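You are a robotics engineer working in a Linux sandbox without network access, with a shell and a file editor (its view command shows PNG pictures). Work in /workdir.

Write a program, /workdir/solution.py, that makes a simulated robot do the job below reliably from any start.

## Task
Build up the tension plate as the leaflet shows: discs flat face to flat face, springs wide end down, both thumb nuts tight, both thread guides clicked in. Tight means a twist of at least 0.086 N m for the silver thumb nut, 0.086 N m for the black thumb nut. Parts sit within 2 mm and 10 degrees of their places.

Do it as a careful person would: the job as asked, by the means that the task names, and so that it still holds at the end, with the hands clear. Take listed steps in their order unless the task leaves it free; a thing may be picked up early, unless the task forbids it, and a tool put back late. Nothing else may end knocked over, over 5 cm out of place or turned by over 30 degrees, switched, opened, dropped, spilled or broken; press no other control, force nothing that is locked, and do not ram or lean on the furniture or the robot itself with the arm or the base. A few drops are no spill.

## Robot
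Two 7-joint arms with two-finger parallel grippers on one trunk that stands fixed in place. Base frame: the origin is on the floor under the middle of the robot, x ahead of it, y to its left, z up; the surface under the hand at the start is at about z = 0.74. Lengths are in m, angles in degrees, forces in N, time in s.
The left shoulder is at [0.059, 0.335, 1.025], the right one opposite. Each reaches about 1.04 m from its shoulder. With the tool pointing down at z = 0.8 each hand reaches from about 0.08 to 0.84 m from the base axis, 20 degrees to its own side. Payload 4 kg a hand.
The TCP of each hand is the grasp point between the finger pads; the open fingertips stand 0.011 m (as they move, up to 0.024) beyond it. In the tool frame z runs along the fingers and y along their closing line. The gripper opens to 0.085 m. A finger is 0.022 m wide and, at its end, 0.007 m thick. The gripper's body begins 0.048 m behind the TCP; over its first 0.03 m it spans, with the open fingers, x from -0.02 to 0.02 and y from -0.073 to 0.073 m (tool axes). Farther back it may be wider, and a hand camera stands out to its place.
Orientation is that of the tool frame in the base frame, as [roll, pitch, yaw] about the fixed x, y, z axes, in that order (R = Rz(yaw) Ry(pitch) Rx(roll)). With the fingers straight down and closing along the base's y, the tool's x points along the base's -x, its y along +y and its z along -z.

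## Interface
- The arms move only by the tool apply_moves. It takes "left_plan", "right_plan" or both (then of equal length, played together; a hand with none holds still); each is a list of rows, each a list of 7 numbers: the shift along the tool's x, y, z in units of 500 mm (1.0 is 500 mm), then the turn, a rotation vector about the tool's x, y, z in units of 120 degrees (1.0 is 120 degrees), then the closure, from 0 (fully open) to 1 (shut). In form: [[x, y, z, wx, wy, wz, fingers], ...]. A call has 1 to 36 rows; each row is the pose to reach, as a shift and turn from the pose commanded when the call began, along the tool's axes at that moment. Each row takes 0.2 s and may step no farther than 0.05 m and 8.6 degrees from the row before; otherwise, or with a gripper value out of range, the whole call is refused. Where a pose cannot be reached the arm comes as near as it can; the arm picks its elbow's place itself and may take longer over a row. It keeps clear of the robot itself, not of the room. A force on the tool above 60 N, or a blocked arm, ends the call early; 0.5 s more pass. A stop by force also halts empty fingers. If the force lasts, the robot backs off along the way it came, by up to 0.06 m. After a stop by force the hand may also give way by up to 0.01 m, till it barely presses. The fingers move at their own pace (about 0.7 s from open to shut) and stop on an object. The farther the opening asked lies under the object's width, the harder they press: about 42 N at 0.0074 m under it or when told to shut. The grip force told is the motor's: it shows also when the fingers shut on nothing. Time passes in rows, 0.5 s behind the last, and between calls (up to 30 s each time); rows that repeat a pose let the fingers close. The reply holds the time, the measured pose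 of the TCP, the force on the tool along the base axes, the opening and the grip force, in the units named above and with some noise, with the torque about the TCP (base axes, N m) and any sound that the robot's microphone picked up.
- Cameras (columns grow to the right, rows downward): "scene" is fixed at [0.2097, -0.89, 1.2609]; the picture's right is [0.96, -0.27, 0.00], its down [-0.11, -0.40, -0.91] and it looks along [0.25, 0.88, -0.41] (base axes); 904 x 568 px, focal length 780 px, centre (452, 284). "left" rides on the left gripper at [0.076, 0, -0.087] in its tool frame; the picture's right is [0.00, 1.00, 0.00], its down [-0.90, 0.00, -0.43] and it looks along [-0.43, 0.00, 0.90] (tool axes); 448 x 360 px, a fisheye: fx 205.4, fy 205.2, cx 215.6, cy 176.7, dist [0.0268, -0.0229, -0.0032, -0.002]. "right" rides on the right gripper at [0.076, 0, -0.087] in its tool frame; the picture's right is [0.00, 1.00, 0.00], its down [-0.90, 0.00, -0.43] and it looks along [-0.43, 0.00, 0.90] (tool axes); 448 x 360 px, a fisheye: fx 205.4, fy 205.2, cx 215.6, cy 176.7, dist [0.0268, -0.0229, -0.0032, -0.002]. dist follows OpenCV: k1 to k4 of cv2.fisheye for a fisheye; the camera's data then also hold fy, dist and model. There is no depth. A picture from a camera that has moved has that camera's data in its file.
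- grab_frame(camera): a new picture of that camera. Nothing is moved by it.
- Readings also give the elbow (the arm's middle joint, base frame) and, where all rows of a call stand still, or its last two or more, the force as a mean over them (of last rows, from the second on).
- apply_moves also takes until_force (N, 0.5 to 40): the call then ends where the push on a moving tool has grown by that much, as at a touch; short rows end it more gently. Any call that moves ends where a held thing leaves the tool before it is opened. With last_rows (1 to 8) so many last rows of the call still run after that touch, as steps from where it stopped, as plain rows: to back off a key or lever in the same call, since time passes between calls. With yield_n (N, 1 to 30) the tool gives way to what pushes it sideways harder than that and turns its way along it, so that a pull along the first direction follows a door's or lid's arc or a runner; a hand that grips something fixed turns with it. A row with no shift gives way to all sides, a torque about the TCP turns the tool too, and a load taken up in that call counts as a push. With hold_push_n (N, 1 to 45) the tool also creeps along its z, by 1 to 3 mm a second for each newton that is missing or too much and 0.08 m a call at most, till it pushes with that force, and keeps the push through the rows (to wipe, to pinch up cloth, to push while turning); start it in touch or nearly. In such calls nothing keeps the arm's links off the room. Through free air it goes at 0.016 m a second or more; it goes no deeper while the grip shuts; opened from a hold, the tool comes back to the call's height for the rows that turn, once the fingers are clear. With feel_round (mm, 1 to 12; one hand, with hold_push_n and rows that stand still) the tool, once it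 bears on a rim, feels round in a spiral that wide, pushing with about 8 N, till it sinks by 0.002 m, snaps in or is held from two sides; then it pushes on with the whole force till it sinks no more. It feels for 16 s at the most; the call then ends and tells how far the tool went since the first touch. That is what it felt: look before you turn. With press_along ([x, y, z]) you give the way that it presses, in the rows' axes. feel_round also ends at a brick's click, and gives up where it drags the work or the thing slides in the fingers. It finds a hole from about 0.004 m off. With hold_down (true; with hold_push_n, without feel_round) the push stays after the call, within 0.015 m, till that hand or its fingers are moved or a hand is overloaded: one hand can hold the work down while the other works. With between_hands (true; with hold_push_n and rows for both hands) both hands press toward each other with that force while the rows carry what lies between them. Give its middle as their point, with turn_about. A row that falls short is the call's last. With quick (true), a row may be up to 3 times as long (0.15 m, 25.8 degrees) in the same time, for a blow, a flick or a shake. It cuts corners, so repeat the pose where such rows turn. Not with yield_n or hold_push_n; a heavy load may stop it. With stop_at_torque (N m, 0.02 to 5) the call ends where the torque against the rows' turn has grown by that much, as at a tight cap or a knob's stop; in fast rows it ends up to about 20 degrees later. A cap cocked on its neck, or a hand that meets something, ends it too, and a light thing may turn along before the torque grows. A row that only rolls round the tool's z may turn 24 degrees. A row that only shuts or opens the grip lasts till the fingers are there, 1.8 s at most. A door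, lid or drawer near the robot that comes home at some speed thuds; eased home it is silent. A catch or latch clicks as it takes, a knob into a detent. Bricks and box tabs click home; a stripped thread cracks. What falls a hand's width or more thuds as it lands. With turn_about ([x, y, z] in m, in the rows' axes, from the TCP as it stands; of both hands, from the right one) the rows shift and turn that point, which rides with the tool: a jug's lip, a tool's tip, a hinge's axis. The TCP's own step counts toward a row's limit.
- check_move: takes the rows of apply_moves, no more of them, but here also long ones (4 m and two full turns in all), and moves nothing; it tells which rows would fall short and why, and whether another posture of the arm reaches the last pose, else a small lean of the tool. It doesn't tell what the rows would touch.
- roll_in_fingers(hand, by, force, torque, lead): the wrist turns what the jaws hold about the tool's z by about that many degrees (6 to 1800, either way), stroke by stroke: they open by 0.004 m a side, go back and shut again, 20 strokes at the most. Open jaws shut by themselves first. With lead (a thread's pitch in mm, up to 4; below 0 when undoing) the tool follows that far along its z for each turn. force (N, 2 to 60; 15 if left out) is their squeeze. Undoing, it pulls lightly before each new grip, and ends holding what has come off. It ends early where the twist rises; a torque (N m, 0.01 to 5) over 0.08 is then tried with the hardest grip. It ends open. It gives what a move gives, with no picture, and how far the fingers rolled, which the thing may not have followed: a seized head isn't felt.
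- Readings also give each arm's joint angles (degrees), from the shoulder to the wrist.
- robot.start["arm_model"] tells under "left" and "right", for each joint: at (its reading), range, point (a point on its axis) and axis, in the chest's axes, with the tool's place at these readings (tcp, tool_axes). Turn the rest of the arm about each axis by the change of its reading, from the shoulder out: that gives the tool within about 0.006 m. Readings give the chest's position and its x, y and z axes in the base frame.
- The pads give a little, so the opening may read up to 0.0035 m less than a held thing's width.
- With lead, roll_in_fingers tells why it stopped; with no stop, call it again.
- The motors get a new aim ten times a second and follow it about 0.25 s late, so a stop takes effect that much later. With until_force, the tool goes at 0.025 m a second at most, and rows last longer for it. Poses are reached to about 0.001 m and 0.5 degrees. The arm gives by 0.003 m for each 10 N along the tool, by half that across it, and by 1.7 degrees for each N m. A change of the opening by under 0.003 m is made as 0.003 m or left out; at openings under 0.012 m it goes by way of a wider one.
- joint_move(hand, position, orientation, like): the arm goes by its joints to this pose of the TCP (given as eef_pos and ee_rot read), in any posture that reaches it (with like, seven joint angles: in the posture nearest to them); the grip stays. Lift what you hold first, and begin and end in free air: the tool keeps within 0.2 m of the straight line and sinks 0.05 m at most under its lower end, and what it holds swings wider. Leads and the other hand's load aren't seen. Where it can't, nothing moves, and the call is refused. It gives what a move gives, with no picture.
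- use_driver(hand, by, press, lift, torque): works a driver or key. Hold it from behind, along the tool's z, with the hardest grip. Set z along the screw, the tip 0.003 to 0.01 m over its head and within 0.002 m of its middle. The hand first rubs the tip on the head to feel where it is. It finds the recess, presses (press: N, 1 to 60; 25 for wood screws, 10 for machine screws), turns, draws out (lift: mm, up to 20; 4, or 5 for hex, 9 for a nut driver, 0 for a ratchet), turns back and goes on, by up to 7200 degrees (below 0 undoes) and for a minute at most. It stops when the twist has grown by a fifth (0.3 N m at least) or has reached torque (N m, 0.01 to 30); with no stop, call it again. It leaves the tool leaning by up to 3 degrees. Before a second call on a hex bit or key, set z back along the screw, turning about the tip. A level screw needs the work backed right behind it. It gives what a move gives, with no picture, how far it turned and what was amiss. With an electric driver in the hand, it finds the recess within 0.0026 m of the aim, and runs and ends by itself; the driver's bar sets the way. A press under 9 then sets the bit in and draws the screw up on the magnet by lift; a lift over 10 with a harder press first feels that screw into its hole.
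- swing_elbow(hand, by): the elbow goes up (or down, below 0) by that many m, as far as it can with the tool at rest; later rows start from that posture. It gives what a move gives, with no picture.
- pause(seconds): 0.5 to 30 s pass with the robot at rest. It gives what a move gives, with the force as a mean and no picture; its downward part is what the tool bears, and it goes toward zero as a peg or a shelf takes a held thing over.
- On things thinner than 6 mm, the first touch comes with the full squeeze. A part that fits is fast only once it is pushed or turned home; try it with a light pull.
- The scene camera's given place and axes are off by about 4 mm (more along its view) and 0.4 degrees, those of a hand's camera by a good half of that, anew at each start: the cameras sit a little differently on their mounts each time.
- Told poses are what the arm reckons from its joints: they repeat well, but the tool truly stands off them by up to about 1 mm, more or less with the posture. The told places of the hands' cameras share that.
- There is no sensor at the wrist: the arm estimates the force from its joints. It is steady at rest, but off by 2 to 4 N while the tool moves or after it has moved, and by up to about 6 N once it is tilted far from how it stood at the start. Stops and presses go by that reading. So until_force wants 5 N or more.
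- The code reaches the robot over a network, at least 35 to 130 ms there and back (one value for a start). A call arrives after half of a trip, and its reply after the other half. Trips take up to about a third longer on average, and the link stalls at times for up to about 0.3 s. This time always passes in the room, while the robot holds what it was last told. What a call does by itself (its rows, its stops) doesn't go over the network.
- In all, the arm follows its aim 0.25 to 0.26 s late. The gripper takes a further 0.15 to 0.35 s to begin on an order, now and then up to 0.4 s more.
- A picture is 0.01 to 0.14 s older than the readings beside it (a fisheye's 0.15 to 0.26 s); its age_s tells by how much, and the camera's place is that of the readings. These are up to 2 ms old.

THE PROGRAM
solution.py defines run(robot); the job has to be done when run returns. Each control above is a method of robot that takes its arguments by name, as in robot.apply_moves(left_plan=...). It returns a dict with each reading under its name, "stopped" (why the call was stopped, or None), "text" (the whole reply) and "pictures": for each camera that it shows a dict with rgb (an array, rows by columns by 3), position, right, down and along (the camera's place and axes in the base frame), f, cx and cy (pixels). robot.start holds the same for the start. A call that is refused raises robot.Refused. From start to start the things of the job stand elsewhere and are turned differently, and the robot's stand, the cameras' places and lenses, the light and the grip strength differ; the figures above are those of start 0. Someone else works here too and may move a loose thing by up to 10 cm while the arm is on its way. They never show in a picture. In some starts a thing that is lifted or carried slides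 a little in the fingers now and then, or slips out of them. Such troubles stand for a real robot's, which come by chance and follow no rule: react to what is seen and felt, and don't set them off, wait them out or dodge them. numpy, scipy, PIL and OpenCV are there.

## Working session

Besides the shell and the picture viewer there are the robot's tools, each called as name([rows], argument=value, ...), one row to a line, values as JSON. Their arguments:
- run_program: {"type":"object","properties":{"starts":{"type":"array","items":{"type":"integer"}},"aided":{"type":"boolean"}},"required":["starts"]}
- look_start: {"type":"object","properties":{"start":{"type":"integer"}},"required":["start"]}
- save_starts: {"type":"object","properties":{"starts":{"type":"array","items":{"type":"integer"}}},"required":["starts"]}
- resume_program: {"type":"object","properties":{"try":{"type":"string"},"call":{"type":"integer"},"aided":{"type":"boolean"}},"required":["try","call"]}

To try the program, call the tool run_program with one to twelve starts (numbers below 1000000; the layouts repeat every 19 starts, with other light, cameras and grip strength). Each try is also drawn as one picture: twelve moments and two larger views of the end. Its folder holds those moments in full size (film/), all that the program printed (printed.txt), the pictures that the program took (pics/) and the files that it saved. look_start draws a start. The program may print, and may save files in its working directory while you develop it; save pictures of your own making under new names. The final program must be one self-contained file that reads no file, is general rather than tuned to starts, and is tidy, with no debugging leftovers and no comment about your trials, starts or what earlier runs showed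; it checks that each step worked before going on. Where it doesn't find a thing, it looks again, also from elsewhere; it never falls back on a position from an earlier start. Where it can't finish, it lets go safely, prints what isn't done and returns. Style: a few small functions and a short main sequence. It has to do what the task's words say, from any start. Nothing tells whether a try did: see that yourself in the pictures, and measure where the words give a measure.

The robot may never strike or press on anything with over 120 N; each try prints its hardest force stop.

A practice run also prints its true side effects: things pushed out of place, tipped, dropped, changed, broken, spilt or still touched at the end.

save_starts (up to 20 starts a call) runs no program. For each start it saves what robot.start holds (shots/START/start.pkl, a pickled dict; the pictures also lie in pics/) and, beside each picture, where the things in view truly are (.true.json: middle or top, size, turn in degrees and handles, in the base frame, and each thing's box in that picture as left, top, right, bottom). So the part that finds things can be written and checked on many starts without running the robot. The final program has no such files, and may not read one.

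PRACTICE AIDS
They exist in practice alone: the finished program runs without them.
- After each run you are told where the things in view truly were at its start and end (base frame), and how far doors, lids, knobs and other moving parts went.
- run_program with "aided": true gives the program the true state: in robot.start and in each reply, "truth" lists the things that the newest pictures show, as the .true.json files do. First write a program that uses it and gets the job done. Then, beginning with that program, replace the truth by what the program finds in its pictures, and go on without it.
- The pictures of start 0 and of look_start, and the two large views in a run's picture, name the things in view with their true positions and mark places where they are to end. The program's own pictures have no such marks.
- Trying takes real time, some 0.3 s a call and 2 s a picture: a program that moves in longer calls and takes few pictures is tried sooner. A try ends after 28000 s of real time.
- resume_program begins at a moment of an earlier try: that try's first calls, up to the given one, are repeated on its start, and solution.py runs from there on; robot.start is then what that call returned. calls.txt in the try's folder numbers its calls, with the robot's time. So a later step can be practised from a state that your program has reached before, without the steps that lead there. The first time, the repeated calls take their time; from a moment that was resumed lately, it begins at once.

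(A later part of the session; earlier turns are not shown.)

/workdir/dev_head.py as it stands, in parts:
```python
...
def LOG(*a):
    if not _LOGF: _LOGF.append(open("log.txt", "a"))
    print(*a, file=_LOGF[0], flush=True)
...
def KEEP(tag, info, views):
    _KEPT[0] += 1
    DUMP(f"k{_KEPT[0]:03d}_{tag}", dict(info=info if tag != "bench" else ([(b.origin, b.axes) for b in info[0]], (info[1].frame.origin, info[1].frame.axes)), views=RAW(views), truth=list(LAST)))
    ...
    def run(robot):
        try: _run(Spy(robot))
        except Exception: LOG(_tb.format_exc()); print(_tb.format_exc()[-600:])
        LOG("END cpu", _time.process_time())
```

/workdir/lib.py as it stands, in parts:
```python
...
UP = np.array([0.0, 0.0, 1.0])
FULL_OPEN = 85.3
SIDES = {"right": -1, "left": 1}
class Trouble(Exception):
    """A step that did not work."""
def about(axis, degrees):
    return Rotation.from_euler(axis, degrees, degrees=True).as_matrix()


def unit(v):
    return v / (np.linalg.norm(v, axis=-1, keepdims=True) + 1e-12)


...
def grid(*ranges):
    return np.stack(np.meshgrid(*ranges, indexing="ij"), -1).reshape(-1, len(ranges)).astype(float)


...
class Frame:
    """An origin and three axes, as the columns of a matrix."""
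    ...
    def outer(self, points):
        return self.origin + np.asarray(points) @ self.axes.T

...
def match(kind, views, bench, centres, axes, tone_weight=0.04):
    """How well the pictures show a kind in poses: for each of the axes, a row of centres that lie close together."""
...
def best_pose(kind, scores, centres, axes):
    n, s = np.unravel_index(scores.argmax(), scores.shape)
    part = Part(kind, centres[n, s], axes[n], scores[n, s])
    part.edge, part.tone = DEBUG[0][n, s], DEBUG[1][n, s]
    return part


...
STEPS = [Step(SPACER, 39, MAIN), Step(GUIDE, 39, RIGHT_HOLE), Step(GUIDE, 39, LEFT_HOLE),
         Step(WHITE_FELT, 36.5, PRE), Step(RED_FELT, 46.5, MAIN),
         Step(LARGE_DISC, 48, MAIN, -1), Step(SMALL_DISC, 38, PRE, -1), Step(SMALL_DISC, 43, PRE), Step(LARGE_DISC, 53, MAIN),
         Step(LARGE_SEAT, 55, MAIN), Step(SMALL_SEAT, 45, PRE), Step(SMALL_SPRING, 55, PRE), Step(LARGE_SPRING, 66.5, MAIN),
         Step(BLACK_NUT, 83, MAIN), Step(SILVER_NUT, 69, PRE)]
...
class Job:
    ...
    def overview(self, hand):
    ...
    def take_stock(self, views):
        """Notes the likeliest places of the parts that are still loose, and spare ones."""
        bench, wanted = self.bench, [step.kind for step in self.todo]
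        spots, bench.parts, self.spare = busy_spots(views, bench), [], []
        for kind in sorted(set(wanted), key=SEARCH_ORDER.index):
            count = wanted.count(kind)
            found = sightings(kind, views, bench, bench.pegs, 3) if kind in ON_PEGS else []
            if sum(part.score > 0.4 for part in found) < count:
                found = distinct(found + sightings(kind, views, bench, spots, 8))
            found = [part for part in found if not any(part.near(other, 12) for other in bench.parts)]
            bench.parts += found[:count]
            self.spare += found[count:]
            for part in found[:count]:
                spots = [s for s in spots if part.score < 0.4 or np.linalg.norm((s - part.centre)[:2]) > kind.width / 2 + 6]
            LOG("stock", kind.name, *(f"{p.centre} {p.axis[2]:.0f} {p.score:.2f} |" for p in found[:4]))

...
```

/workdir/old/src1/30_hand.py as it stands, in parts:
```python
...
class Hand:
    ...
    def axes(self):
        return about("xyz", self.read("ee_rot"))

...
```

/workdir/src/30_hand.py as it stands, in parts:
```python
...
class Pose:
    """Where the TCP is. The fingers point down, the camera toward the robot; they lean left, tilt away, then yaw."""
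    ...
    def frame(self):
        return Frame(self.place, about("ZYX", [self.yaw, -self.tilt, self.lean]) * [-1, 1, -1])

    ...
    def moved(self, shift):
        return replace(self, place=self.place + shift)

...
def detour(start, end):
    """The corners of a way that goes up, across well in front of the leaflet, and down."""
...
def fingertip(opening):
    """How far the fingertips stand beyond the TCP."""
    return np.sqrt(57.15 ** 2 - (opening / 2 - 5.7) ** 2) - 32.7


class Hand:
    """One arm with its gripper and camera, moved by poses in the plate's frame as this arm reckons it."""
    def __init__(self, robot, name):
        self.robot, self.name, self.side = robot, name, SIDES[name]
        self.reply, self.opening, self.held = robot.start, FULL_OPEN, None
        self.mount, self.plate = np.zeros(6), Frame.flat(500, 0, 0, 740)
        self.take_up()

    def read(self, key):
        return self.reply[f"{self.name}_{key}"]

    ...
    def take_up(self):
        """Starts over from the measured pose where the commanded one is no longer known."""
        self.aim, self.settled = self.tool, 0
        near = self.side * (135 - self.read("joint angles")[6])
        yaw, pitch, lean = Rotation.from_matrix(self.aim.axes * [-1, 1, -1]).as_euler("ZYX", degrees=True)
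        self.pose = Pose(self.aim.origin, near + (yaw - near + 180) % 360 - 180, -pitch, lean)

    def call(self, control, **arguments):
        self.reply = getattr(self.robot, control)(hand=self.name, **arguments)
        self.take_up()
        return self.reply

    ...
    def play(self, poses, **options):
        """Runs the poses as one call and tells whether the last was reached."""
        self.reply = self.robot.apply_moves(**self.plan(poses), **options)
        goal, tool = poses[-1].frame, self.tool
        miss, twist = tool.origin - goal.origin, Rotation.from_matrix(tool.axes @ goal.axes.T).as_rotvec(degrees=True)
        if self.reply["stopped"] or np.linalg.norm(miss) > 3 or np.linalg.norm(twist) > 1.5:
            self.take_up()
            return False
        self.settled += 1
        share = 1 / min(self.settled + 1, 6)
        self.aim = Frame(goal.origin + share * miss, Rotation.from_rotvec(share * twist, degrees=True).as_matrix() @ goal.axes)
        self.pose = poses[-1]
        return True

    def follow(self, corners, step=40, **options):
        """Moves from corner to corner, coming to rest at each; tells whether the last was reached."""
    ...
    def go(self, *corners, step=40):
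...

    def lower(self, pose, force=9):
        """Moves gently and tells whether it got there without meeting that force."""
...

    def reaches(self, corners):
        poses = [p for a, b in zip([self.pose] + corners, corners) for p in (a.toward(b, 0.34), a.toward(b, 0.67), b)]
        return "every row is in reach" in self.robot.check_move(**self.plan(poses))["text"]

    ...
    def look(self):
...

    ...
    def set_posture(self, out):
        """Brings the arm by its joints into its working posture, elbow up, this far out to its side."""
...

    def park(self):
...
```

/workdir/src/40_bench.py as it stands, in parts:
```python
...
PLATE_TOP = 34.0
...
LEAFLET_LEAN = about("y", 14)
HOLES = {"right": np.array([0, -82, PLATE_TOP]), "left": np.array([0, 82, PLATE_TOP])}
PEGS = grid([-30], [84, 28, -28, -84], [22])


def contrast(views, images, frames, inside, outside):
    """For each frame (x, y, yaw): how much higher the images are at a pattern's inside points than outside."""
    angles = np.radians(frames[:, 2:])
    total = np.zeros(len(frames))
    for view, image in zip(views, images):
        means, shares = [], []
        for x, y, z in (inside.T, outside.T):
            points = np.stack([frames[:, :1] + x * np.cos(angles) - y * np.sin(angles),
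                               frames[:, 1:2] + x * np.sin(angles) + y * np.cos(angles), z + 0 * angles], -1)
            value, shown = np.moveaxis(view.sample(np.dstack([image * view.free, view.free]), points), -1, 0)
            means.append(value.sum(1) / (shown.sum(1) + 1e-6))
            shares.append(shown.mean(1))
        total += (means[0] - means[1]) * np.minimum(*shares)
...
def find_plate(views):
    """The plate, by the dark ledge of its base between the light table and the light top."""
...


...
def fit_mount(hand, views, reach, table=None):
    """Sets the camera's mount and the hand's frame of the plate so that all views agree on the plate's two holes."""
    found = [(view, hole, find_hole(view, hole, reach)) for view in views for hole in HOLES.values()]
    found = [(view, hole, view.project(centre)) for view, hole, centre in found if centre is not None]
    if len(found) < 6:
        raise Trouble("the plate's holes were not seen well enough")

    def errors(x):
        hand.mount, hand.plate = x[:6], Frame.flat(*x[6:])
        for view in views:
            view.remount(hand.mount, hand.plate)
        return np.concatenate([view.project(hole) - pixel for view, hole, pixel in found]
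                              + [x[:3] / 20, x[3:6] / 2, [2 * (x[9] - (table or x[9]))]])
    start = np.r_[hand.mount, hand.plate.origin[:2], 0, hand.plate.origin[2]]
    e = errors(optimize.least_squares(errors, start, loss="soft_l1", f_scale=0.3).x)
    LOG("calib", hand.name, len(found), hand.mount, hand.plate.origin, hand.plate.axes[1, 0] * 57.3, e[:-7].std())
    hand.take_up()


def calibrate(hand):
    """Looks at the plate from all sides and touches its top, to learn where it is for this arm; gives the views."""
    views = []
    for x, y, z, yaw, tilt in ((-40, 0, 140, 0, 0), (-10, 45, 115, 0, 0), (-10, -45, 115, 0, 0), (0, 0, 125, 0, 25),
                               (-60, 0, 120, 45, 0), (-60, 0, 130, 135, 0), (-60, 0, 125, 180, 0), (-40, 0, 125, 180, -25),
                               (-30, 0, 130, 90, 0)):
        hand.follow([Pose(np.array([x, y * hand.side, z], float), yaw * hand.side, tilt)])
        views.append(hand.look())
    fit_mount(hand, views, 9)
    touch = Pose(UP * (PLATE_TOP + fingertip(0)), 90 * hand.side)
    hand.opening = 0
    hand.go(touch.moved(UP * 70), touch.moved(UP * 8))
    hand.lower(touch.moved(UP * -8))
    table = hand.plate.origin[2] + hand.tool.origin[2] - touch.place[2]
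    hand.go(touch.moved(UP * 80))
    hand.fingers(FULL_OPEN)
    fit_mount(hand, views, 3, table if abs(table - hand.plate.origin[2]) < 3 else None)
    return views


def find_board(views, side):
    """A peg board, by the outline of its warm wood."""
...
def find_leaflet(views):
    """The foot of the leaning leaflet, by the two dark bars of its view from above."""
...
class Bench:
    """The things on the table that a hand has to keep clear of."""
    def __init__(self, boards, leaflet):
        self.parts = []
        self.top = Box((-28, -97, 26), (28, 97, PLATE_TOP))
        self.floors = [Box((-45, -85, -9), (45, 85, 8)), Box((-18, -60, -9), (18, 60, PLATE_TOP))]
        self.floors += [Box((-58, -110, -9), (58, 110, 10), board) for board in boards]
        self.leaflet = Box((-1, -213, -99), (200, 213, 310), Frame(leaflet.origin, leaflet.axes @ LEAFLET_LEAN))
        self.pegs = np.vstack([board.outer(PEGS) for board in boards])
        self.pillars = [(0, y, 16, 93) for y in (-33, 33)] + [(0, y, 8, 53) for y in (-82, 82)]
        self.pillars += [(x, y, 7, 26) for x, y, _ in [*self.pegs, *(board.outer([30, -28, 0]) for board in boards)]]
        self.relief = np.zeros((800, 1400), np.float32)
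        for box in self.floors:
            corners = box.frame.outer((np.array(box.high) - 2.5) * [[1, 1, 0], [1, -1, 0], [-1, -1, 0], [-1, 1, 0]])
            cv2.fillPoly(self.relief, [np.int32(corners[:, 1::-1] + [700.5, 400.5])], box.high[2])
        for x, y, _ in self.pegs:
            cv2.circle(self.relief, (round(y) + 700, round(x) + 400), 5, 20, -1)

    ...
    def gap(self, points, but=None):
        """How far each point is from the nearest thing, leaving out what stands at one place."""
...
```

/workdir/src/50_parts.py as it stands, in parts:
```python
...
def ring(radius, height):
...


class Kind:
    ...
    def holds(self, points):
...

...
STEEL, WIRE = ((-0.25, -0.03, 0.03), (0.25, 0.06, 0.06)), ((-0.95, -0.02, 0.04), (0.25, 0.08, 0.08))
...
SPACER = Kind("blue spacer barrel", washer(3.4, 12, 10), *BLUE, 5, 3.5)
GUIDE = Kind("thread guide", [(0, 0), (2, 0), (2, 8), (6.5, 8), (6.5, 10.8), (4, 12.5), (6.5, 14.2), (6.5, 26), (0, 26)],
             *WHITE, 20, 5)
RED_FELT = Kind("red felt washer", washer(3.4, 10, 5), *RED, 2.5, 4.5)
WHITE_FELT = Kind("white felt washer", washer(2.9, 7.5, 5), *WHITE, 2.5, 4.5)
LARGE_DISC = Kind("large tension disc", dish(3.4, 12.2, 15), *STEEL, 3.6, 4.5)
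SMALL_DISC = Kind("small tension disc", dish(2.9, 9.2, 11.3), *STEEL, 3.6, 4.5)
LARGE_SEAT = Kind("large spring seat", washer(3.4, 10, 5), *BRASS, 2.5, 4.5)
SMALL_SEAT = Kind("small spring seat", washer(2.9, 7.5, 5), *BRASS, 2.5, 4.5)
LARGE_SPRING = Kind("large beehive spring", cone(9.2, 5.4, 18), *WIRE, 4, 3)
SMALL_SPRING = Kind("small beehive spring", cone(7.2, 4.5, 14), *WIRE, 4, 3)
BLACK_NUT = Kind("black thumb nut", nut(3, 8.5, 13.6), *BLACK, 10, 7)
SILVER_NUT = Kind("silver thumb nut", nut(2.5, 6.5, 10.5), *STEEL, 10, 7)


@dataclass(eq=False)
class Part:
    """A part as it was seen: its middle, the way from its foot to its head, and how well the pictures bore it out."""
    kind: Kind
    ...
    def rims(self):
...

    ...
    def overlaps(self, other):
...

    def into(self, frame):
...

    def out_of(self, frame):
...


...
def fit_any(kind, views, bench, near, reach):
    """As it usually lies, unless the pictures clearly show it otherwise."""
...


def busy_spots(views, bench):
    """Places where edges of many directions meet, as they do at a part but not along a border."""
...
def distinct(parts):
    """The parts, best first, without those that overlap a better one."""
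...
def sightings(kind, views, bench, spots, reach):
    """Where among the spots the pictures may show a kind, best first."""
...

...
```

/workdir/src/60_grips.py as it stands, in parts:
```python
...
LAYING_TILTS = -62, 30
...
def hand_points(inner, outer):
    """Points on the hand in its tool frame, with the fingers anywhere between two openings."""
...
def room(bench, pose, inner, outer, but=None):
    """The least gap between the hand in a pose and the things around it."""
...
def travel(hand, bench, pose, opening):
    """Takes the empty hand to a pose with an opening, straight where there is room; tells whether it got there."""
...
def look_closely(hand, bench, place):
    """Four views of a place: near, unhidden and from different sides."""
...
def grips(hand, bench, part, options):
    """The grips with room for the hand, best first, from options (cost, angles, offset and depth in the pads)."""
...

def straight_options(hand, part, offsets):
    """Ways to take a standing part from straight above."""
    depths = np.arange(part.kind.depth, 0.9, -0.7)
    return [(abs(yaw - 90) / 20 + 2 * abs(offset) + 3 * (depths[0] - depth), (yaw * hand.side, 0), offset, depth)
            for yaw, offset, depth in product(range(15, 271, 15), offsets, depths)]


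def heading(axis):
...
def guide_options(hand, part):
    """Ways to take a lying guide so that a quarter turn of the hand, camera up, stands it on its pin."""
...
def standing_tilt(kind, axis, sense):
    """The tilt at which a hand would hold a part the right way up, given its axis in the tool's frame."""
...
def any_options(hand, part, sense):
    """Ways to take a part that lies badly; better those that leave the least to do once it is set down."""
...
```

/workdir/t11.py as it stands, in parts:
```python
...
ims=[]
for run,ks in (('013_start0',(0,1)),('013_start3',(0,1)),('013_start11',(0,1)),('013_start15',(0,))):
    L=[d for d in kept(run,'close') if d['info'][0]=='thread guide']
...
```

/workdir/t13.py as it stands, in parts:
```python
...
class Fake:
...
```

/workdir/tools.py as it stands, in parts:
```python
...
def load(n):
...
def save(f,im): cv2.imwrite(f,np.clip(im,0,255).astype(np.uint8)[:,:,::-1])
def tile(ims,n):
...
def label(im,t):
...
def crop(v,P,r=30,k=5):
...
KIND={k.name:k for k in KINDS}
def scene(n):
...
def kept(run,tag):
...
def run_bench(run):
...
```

```bash
cd /workdir && cat > t14.py <<'E'
from tools import *
import collections
def onpost(step,V,B,zs):
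    k=step.kind; best=None
    centres=np.array([step.place*[1,1,0]+grid([-.6,0,.6],[-.6,0,.6],[z]) for z in zs]); axes=np.tile(UP*step.sense,(len(zs),1))
    return best_pose(k,match(k,V,B,centres,axes),centres,axes)
R=collections.defaultdict(list)
for run in ('012_start1','013_start0','013_start4','013_start18','013_start9','013_start17','013_start3'):
    B=run_bench(run)
    for d in kept(run,'post'):
        s=STEPS[d['info']]; V=d['views']
        p=onpost(s,V,B,s.height+np.arange(-1.5,1.6,.5)); q=onpost(s,V,B,s.height+np.arange(3,s.post.top+10-s.height,1)) 
        R[d['info'],'there'].append(f'{p.score:.2f}@{p.centre[2]-s.height:+.1f}/{q.score:.2f}')
        nxt=[t for t in STEPS[d['info']+1:] if t.post is s.post]
        if nxt: t=nxt[0]; p=onpost(t,V,B,t.height+np.arange(-1.5,1.6,.5)); R[STEPS.index(t),'absent'].append(f'{p.score:.2f}')
for k in sorted(R): print(k,STEPS[k[0]].kind.name,' '.join(R[k]))
E
python3 t14.py; python3 - <<'E'
from tools import *
ims=[]
for d in kept('013_start4','post'):
    s=STEPS[d['info']]
    ims+=[label(crop(v,s.place,45,1.7)[0],d['info']) for v in d['views']]
save('v/l.png',tile(ims,9))
E
```

```text
(0, 'there') blue spacer barrel 0.68@+0.0/0.57 0.74@+0.0/0.60 0.61@+0.5/0.51 0.69@+0.0/0.58 -0.55@+1.5/0.80 0.72@-0.5/0.60 0.60@-0.5/0.42
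(1, 'there') thread guide 0.39@+0.5/0.31 0.46@+0.0/0.35 0.49@+0.5/0.35 0.50@+0.5/0.45 0.35@-1.0/0.24 0.33@-1.0/0.28
(2, 'there') thread guide 0.58@+0.0/0.38 0.56@+0.0/0.40 0.57@-1.0/0.40 0.69@-1.0/0.49
(3, 'there') white felt washer 0.49@-0.5/0.33 0.38@-0.5/0.33 0.33@+0.0/0.25 0.42@+0.5/0.33
(4, 'absent') red felt washer -2.49 -2.54 -2.37 -2.41 -1.51 -2.39 -2.59
(4, 'there') red felt washer 0.55@+0.0/0.41 0.53@-0.5/0.45 0.44@+1.0/0.34 0.51@-0.5/0.39
(5, 'absent') large tension disc -5.77 -4.86 -6.78 -5.09
(5, 'there') large tension disc 0.52@+1.5/0.46 0.54@+1.0/0.52 0.61@+1.0/0.61 0.68@+1.0/0.62
(6, 'absent') small tension disc 0.13 0.07 0.08 0.12
(6, 'there') small tension disc 0.26@-1.0/0.20 0.21@+1.5/0.23 0.43@+0.5/0.35 0.48@+0.5/0.41
(7, 'absent') small tension disc 0.20 0.23 0.30 0.30
(7, 'there') small tension disc 0.39@+0.0/0.28 0.41@+1.5/0.35 0.37@+0.5/0.33 0.43@-0.5/0.38
(8, 'absent') large tension disc 0.22 0.23 0.30 0.29
(8, 'there') large tension disc 0.55@+0.5/0.45 0.60@+0.0/0.43 0.49@+1.0/0.37 0.57@+0.5/0.46
(9, 'absent') large spring seat -0.71 -0.86 -0.72 -0.68
(9, 'there') large spring seat 0.58@-0.5/0.47 0.57@+0.0/0.43 0.34@+1.0/0.21 0.45@+0.0/0.33
(10, 'absent') small spring seat -0.77 -0.76 -0.71 -0.71
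(10, 'there') small spring seat 0.24@+0.0/0.11 0.23@+0.5/0.16 0.16@-1.0/0.06 0.21@+0.0/0.13
(11, 'absent') small beehive spring -1.09 -1.39 -0.88 -1.00
(11, 'there') small beehive spring 0.25@-1.0/0.20 0.31@+1.5/0.26 0.15@+1.0/0.10 0.19@-1.0/0.13
(12, 'absent') large beehive spring -2.00 -1.79 -1.55 -1.56
(12, 'there') large beehive spring 0.37@-1.0/0.23 0.41@+0.5/0.28 0.05@+1.5/0.39 0.33@-0.5/0.25
(13, 'absent') black thumb nut -0.55 -0.43 -0.20 -0.27
(13, 'there') black thumb nut 0.59@+0.5/0.40 0.60@+1.0/0.33 0.52@+0.5/0.29
(14, 'absent') silver thumb nut -0.05 -0.04 -0.10 -0.10
(14, 'there') silver thumb nut 0.48@+1.0/0.37 0.49@+1.0/0.36 0.46@+0.5/0.35
```

View /workdir/v/l.png

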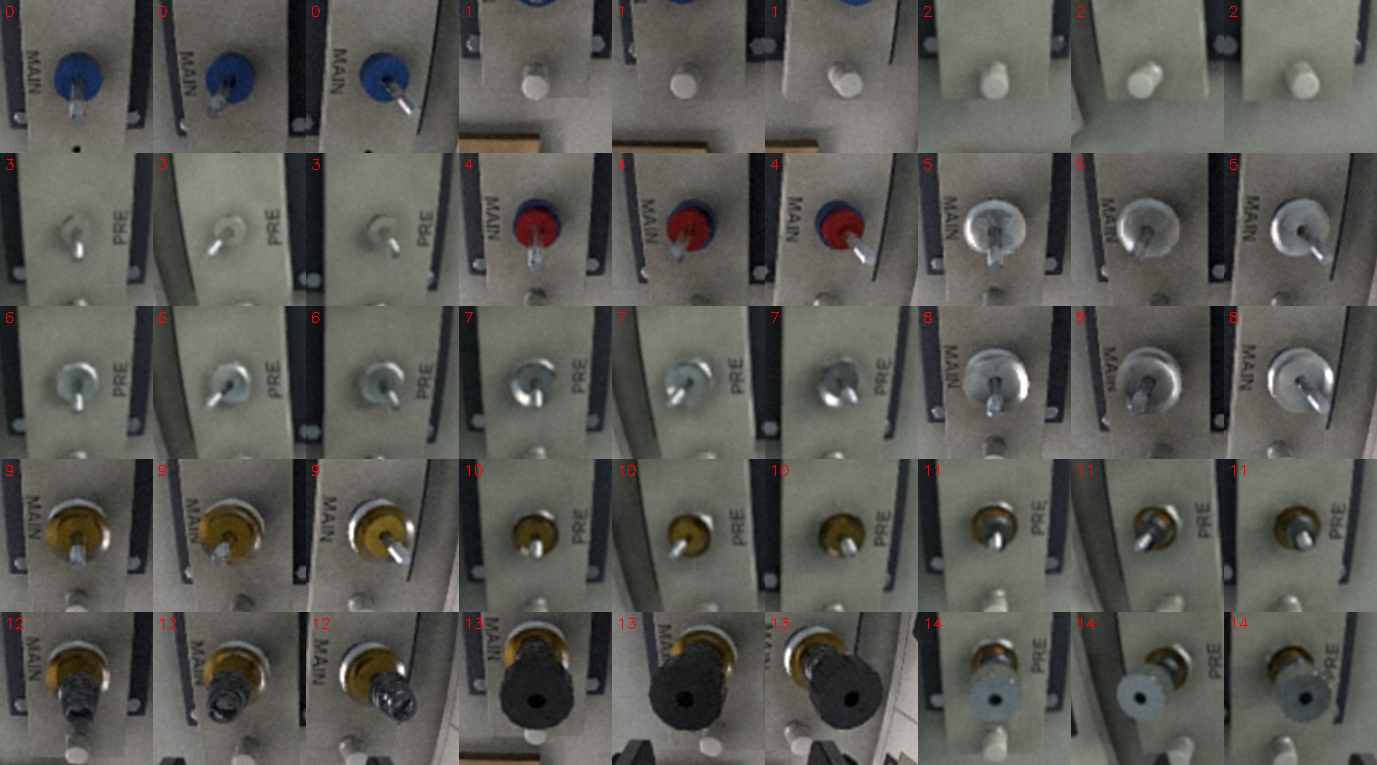

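```bash
cd /workdir && python3 - <<'E'
def sub(f,a,b,n=1):
    s=open(f).read(); assert a in s,(f,a); open(f,'w').write(s.replace(a,b) if n==0 else s.replace(a,b,n))
f='src/30_hand.py'
sub(f,"self.reply, self.opening, self.held = robot.start, FULL_OPEN, None","self.reply, self.opening, self.held, self.other = robot.start, FULL_OPEN, None, None")
sub(f,'''        goal, tool = poses[-1].frame, self.tool
''','''        if "left the tool" in (self.reply["stopped"] or "") or self.width < 5:
            self.held = None
        goal, tool = poses[-1].frame, self.tool
''')
sub(f,'''    def reaches(self, corners):
''','''    def reaches(self, corners):
        self.other.park()
''')
f='src/40_bench.py'
sub(f,'''        self.pillars = [(0, y, 16, 93) for y in (-33, 33)] + [(0, y, 8, 53) for y in (-82, 82)]
''','''        self.pillars = [(0, post.y, 4.5, post.top) for post in (MAIN, PRE)]
''')
sub(f,'''PEGS = grid([-30], [84, 28, -28, -84], [22])
''','''PEGS = grid([-30], [84, 28, -28, -84], [22])


@dataclass
class Post:
    """A post or a hole on the plate's middle line, with the height of its mouth and its thread's pitch."""
    name: str
    y: float
    top: float
    pitch: float = 0.0


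MAIN, PRE = Post("main post", -33, 82, 1.0), Post("pre-tension post", 33, 68, 0.8)
RIGHT_HOLE, LEFT_HOLE = Post("right hole", -82, PLATE_TOP), Post("left hole", 82, PLATE_TOP)
''')
sub(f,'''HOLES = {"right": np.array([0, -82, PLATE_TOP]), "left": np.array([0, 82, PLATE_TOP])}
''','')
sub(f,"for hole in HOLES.values()]","for hole in grid([0], [RIGHT_HOLE.y, LEFT_HOLE.y], [PLATE_TOP])]")
sub(f,'''gives the views."""
    views = []
''','''gives the views."""
    hand.other.park()
    views = []
''')
f='src/60_grips.py'
sub(f,"range(15, 271, 15), offsets","range(0, 271, 15), offsets")
sub(f,'''    views = []
    for pose, *_ in sorted(chosen''','''    views = []
    hand.other.park()
    for pose, *_ in sorted(chosen''')
sub(f,'''def straight_options(''','''def overview(hand):
    """Views of the table on this hand's side."""
    views, stations = [], [Pose(np.array([x, y * hand.side, 150.0]), 90 * hand.side)
                           for x, row in ((10, 1), (-130, -1)) for y in (-40, 100, 240, 380, 500)[::row]]
    hand.other.park()
    hand.follow(detour(hand.pose, stations[0]))
    hand.opening = FULL_OPEN
    for pose in stations:
        hand.follow([pose])
        views.append(hand.look())
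    return views


def straight_options(''')
E
cat > src/70_moves.py <<'E'
# ---------------------------------------------------------------- taking parts and fitting them

@dataclass(eq=False)
class Step:
    """A kind of part, the height at which its middle is to end, where, and whether head up (1) or head down (-1)."""
    kind: Kind
    height: float
    post: Post
    sense: int = 1

    @property
    def place(self):
        return np.array([0, self.post.y, self.height], float)

    def __str__(self):
        return f"{'lower ' * (self.sense < 0)}{self.kind.name} at the {self.post.name}"


STEPS = [Step(SPACER, 39, MAIN), Step(GUIDE, 39, RIGHT_HOLE), Step(GUIDE, 39, LEFT_HOLE),
         Step(WHITE_FELT, 36.5, PRE), Step(RED_FELT, 46.5, MAIN),
         Step(LARGE_DISC, 48.5, MAIN, -1), Step(SMALL_DISC, 38.5, PRE, -1), Step(SMALL_DISC, 43, PRE), Step(LARGE_DISC, 53, MAIN),
         Step(LARGE_SEAT, 55, MAIN), Step(SMALL_SEAT, 45, PRE), Step(SMALL_SPRING, 54.5, PRE), Step(LARGE_SPRING, 66.5, MAIN),
         Step(BLACK_NUT, 83.5, MAIN), Step(SILVER_NUT, 69.5, PRE)]


def fitting_options(hand, part, step):
    """Ways to take a part from which it can be fitted at once."""
    if part.kind is GUIDE:
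        return guide_options(hand, part) if abs(part.axis[2]) < 0.3 and hand.side * step.post.y > 0 else []
    upright = part.axis[2] * step.sense if part.kind.two_ended else abs(part.axis[2])
    return straight_options(hand, part, (0,) if part.kind in NUTS else (0, -2.5, 2.5)) if upright > 0.99 else []


def pick(hand, bench, part, grip):
    """Takes the part and lifts it clear."""
    above = grip.pose.moved(25 * grip.way)
    if not travel(hand, bench, above, grip.opening):
        raise Trouble(f"the {part.kind.name} was not reached")
    if not hand.lower(grip.pose):
        hand.follow([above])
        raise Trouble(f"the fingers met something beside the {part.kind.name}")
    hand.fingers(0)
    LOG("width", hand.width, grip.width)
    if not grip.width - 4 < hand.width < grip.width + 1.5:
        hand.fingers(grip.opening)
        hand.follow([above])
        raise Trouble(f"the fingers did not close on the {part.kind.name}")
    held = part.into(grip.pose.frame)
    ends = abs(held.axis[1]) > 0.7
    hand.held = replace(held, centre=held.centre * [1, 0, 1], axis=unit(held.axis * ([0, 1, 0] if ends else [1, 0, 1])))
    bench.parts = [other for other in bench.parts if not other.overlaps(part)]
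    hand.go(above, step=8)


def carrying(hand, centre, yaw, tilt):
    """The pose that brings the middle of the held part to a place."""
    if not hand.held:
        raise Trouble(f"the {hand.name} hand lost its part")
    return Pose(centre - Pose(np.zeros(3), yaw, tilt).frame.outer(hand.held.centre), yaw, tilt)


def release(hand, play=4):
    """Opens the fingers a little and draws them back."""
    hand.fingers(hand.width + 2 * play)
    hand.held = None
    back = hand.pose.moved(-30 * hand.pose.frame.axes[:, 2])
    hand.go(back, back.moved(UP * 20), step=15)


def free_places(bench):
    """Places on the table with room all round, those in front of the plate's middle first."""
    places = sorted(grid(range(-170, 41, 10), range(-300, 301, 10), [0]), key=lambda p: np.hypot(p[0] + 100, 1.5 * p[1]))
    around = np.vstack([ring(radius, 4) for radius in (1, 15, 32)])[::3]
    return (place for place in places if bench.gap(place + around).min() > 3.9)


def set_down(hand, bench, step):
    """Lays the held part on a free place, as nearly as can be the way that the step wants it."""
    held, width = hand.held, hand.width
    tilt = 0 if held.kind is GUIDE else np.clip(standing_tilt(held.kind, held.axis, step.sense), *LAYING_TILTS)

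    def awkward(yaw):
        lying = heading(Pose(None, yaw, tilt).frame.axes @ held.axis)
        return abs(yaw - 90 * hand.side) + 3 * (held.kind is GUIDE) * max(abs((lying - 110 * np.sign(step.post.y)) % 360 - 180), 50)
    for place, yaw in product(islice(free_places(bench), 0, 80, 4), sorted(hand.side * np.arange(0, 271, 15), key=awkward)[:7]):
        pose = carrying(hand, place, yaw, tilt)
        fingers = pose.frame.outer(hand_points(round(width), round(width) + 8))
        pose = pose.moved(UP * max(0.2 - held.out_of(pose.frame).rims[:, 2].min(), 1 - fingers[:, 2].min()))
        way = detour(hand.pose, pose.moved(UP * 10))
        if room(bench, pose, width, width + 12) > 0.5 and hand.reaches(way + [pose]):
            hand.go(*way)
            hand.lower(pose)
            laid = held.out_of(hand.tool)
            release(hand)
            bench.parts.append(replace(laid, score=1))
            return
    raise Trouble(f"no free place was found for the {held.kind.name}")


def bring_over(hand, bench, step):
    """Carries the held part upright to just over its post or hole; gives the pose in which its foot is level with the mouth."""
    tilt, mouth = standing_tilt(step.kind, hand.held.axis, step.sense), np.array([0, step.post.y, step.post.top + step.kind.height / 2])
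    poses = [carrying(hand, mouth, yaw * hand.side, tilt) for yaw in (90, 105, 120, 135, 150, 165, 180)]
    level = max(poses, key=lambda pose: min(room(bench, pose.moved(UP * -8), hand.width, hand.width + 10, mouth), 2)
                + min(bench.leaflet.gap(pose.frame.outer(hand_points(10, 40))).min(), 15))
    hand.go(*detour(hand.pose, level.moved(UP * 30)))
    hand.go(level.moved(UP * 4), step=10)
    KEEP("held", (STEPS.index(step), hand.held.centre, hand.held.axis, hand.tool.origin, hand.tool.axes), [hand.look()])
    return level


def sink(hand, step, level, depth, least):
    """Lowers the held part that far, feeling round wherever it catches before the least depth."""
    for _ in range(4):
        hand.lower(replace(hand.pose, place=np.r_[hand.pose.place[:2], level.place[2] - depth]), 8)
        LOG("sunk", level.place[2] - hand.tool.origin[2], "of", depth)
        if hand.held and level.place[2] - hand.tool.origin[2] < least:
            hand.play([hand.pose] * 3, hold_push_n=6, feel_round=3, press_along=list(-UP @ hand.aim.axes))
            LOG("felt", level.place[2] - hand.tool.origin[2], hand.tool.origin[:2] - level.place[:2])
        if not hand.held:
            raise Trouble(f"the {step.kind.name} slipped out of the fingers")
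        if level.place[2] - hand.tool.origin[2] >= least:
            return
    raise Trouble(f"the {step} did not go on")


def fit_ring(hand, bench, step):
    level = bring_over(hand, bench, step)
    beyond = fingertip(step.kind.width) - hand.held.centre[2] - step.kind.height / 2
    depth = step.post.top - step.height + step.kind.height / 2 - max(beyond + 1.5, 0.5)
    sink(hand, step, level, depth, min(depth - 2, 19))
    release(hand)


def fit_guide(hand, bench, step):
    sink(hand, step, bring_over(hand, bench, step), 7, 4)
    release(hand, 5.5)
    click_in(hand, bench, step)


def click_in(hand, bench, step):
    """Presses the standing guide home with the shut fingertips."""
    home = Pose(step.place + UP * (GUIDE.height / 2 + fingertip(0)), 90 * hand.side)
    travel(hand, bench, home.moved(UP * 45), 0)
    for force in (20, 30):
        hand.go(home.moved(UP * 12))
        hand.follow([home.moved(UP * -12)], 2, until_force=force)
        proud = hand.tool.origin[2] - home.place[2]
        LOG("proud", proud, "snap" in hand.reply["text"])
        if proud < 0.6:
            break
    hand.go(home.moved(UP * 50))
    if not -2 < proud < 0.9:
        raise Trouble(f"the {step} did not click in")


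def fit_nut(hand, bench, step):
    sink(hand, step, bring_over(hand, bench, step), 4, 0.7)
    hand.held = None
    tighten(hand, step)


def tighten(hand, step):
    """Runs the nut between the fingers down its post till it takes well over the twist that is asked."""
    start = hand.tool.origin[2]
    for _ in range(7):
        stopped = hand.call("roll_in_fingers", by=1800, lead=step.post.pitch, torque=0.2, force=25)["stopped"]
        LOG("nut", start - hand.tool.origin[2], hand.tool.origin)
        hand.opening = hand.width
        if stopped:
            break
        hand.go(replace(hand.pose, place=np.r_[0, step.post.y, hand.pose.place[2]]))
    release(hand, 0)
    if "torque asked for" not in (stopped or ""):
        raise Trouble(f"the {step} did not come tight")


def look_at_post(hand, bench, step):
    """Low views of a post from three sides."""
    views = []
    for yaw in (10, 35, 60):
        poses = (Pose(np.array([0, step.post.y, height]) - about("z", yaw * hand.side) @ [back, 0, 0], yaw * hand.side, 30)
                 for height, back in ((85, 25), (100, 25), (120, 20)))
        pose = next((pose for pose in poses if room(bench, pose, FULL_OPEN, FULL_OPEN) > 8), None)
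        if pose and travel(hand, bench, pose, FULL_OPEN):
            views.append(hand.look())
    return views


E
cat > src/80_job.py <<'E'
# ---------------------------------------------------------------- the job

class Job:
    """The two hands, what is known of the bench, and the steps that are left."""

    def __init__(self, robot):
        self.hands = right, left = [Hand(robot, name) for name in SIDES]
        right.other, left.other = left, right
        self.todo, self.spare, self.bench = list(STEPS), [], None

    def hands_for(self, place):
        """The hands that work at a place, the nearer first."""
        return sorted((hand for hand in self.hands if hand.side * place[1] > -150), key=lambda hand: -hand.side * place[1])

    def get_to_know(self):
        """Finds the plate, the boards, the leaflet and the parts."""
        for hand in self.hands:
            hand.set_posture(260)
            hand.play([hand.pose] * 2)
        rough = find_plate([hand.look() for hand in self.hands])
        for hand in self.hands:
            hand.plate = Frame(hand.plate.outer(rough.origin), rough.axes)
            hand.take_up()
        close, wide, boards = [], [], []
        for hand in self.hands:
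            close.append(calibrate(hand))
            wide.append(overview(hand))
            boards.append(find_board(wide[-1], hand.side))
        self.bench = Bench(boards, find_leaflet([views[k] for views in close for k in (1, 2, 3, 8)]))
        KEEP("bench", (boards, self.bench.leaflet), sum(wide + close, []))
        self.take_stock(sum(wide + close, []))

    def take_stock(self, views):
        """Notes the likeliest places of the parts that are still loose, and spare ones."""
        bench, wanted = self.bench, [step.kind for step in self.todo]
        fitted = [Part(step.kind, step.place, UP) for step in STEPS if step not in self.todo]
        spots, bench.parts, self.spare = busy_spots(views, bench), [], []
        for kind in sorted(set(wanted), key=SEARCH_ORDER.index):
            count = wanted.count(kind)
            found = sightings(kind, views, bench, bench.pegs, 3) if kind in ON_PEGS else []
            if sum(part.score > 0.4 for part in found) < count:
                found = distinct(found + sightings(kind, views, bench, spots, 8))
            found = [part for part in found if not any(map(part.overlaps, bench.parts + fitted))]
            bench.parts += found[:count]
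            self.spare += found[count:]
            for part in found[:count]:
                spots = [s for s in spots if part.score < 0.4 or np.linalg.norm((s - part.centre)[:2]) > kind.width / 2 + 6]
            LOG("stock", kind.name, *(f"{p.centre} {p.axis[2]:.0f} {p.score:.2f} |" for p in found[:4]))

    def look_again(self):
        views = [view for hand in self.hands for view in overview(hand)]
        KEEP("again", None, views)
        self.take_stock(views)

    def inspect(self, guess):
        """The part as it lies at a guessed place, from a close look."""
        views = look_closely(self.hands_for(guess.centre)[0], self.bench, guess.centre)
        part = fit_any(guess.kind, views, self.bench, guess.centre, 7) if views else guess
        LOG("inspect", guess.kind.name, guess.centre, f"{guess.score:.2f} ->", part.centre, part.axis, f"{part.score:.2f}")
        KEEP("close", (guess.kind.name, guess.centre, part.centre, part.axis, part.score), views)
        return part

    def locate(self, step):
        """The part for a step, as it lies now."""
        def rank(part):
            return part.score + 0.3 * (part.axis[2] * step.sense > 0.9) + 0.3 * (part.centre[1] * step.post.y > 0)
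        for _ in range(3):
            likely = sorted((part for part in self.bench.parts if part.kind is step.kind), key=rank, reverse=True)
            least, seen = 0.6 * max((part.score for part in likely), default=1), []
            for guess in likely + [part for part in self.spare if part.kind is step.kind and part.score > least][:4]:
                seen.append(self.inspect(guess))
                if seen[-1].score > 0.36:
                    break
            part = max(seen, key=lambda part: part.score, default=None)
            if part and part.score > 0.26:
                self.bench.parts = [other for other in self.bench.parts if not other.overlaps(part)] + [part]
                return part
            self.look_again()
        raise Trouble(f"the {step.kind.name} was not found")

    def take(self, part, options):
        """Picks the part up in the best of the ways that options gives for a hand; gives that hand, or None."""
        for hand in self.hands_for(part.centre):
            for grip in grips(hand, self.bench, part, options(hand)):
                LOG("grip", hand.name, grip)
                pick(hand, self.bench, part, grip)
                return hand

    def fetch(self, step):
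        """Takes the part for a step in the grip that it is fitted with, first laying it down anew where it lies badly."""
        for _ in range(4):
            part = self.locate(step)
            if hand := self.take(part, lambda hand: fitting_options(hand, part, step)):
                return hand
            LOG("restage")
            if not (hand := self.take(part, lambda hand: any_options(hand, part, step.sense))):
                raise Trouble(f"there is no room to take the {step.kind.name}")
            set_down(hand, self.bench, step)
        raise Trouble(f"the {step.kind.name} could not be stood up")

    def do(self, step):
        hand = self.fetch(step)
        fit = fit_guide if step.kind is GUIDE else fit_nut if step.kind in NUTS else fit_ring
        fit(hand, self.bench, step)
        self.bench.pillars.append(Part(step.kind, step.place, UP * step.sense).pillar)
        KEEP("post", STEPS.index(step), look_at_post(hand, self.bench, step))

    def work(self):
        self.get_to_know()
        failures = 0
        while self.todo:
            LOG("=====", self.todo[0])
            try:
                self.do(self.todo[0])
                self.todo.pop(0)
                failures = 0
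            except Trouble as trouble:
                LOG("TROUBLE", trouble)
                failures += 1
                if failures > 2:
                    raise
                self.let_go()
                self.look_again()

    def let_go(self):
        """Lays down what a hand still holds."""
        for hand in self.hands:
            if hand.held:
                set_down(hand, self.bench, self.todo[0])


def run(robot):
    job = Job(robot)
    try:
        job.work()
    except (Trouble, robot.Refused) as trouble:
        print(f"Stopped, because {trouble}. Not done:", "; ".join(map(str, job.todo[:2])))
        job.let_go()
    for hand in job.hands:
        hand.park()
E
python3 - <<'E'
s=open('/workdir/src/50_parts.py').read()
s=s.replace('''*STEEL, 10, 7)

''','''*STEEL, 10, 7)
NUTS = [BLACK_NUT, SILVER_NUT]
ON_PEGS = [RED_FELT, LARGE_SEAT, SMALL_SEAT, LARGE_DISC, SMALL_DISC, WHITE_FELT]
SEARCH_ORDER = ON_PEGS + [SPACER, BLACK_NUT, LARGE_SPRING, SMALL_SPRING, SILVER_NUT, GUIDE]

''',1)
open('/workdir/src/50_parts.py','w').write(s)
s=open('/workdir/dev_head.py').read()
s=s.replace('''print(_tb.format_exc()[-600:])''','''print(_tb.format_exc()[-200:])''').replace('''LOG("END cpu", _time.process_time())''','''import resource; LOG("END cpu", _time.process_time(), "MB", resource.getrusage(0).ru_maxrss / 1000)''')
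open('/workdir/dev_head.py','w').write(s)
E
./build.sh; cat > t15.py <<'E'
from tools import *
exec(open('t13.py').read().split('for n in')[0])
n=11; d=scene(n); B=d['bench']; P=[Part(KIND[k],c,a,s) for k,c,a,s,*_ in pickle.load(open(f'cache/parts{n}.pkl','rb'))]; B.parts=P
p=[p for p in P if abs(p.centre[0]-82)<3][0]
for side in (1,-1):
    t=time.time(); print(next(grips(Fake(side),B,p,any_options(Fake(side),p,1)),None),time.time()-t)
E
python3 t15.py
```

```text
Grip(pose=Pose(place=array([69.06, -7.84, 27.48]), yaw=np.int64(20), tilt=20, lean=0), width=np.float64(13.0), opening=np.float64(27.935549129239806), way=array([-0.32, -0.12,  0.94])) 9.4094877243042
None 23.186427116394043
```

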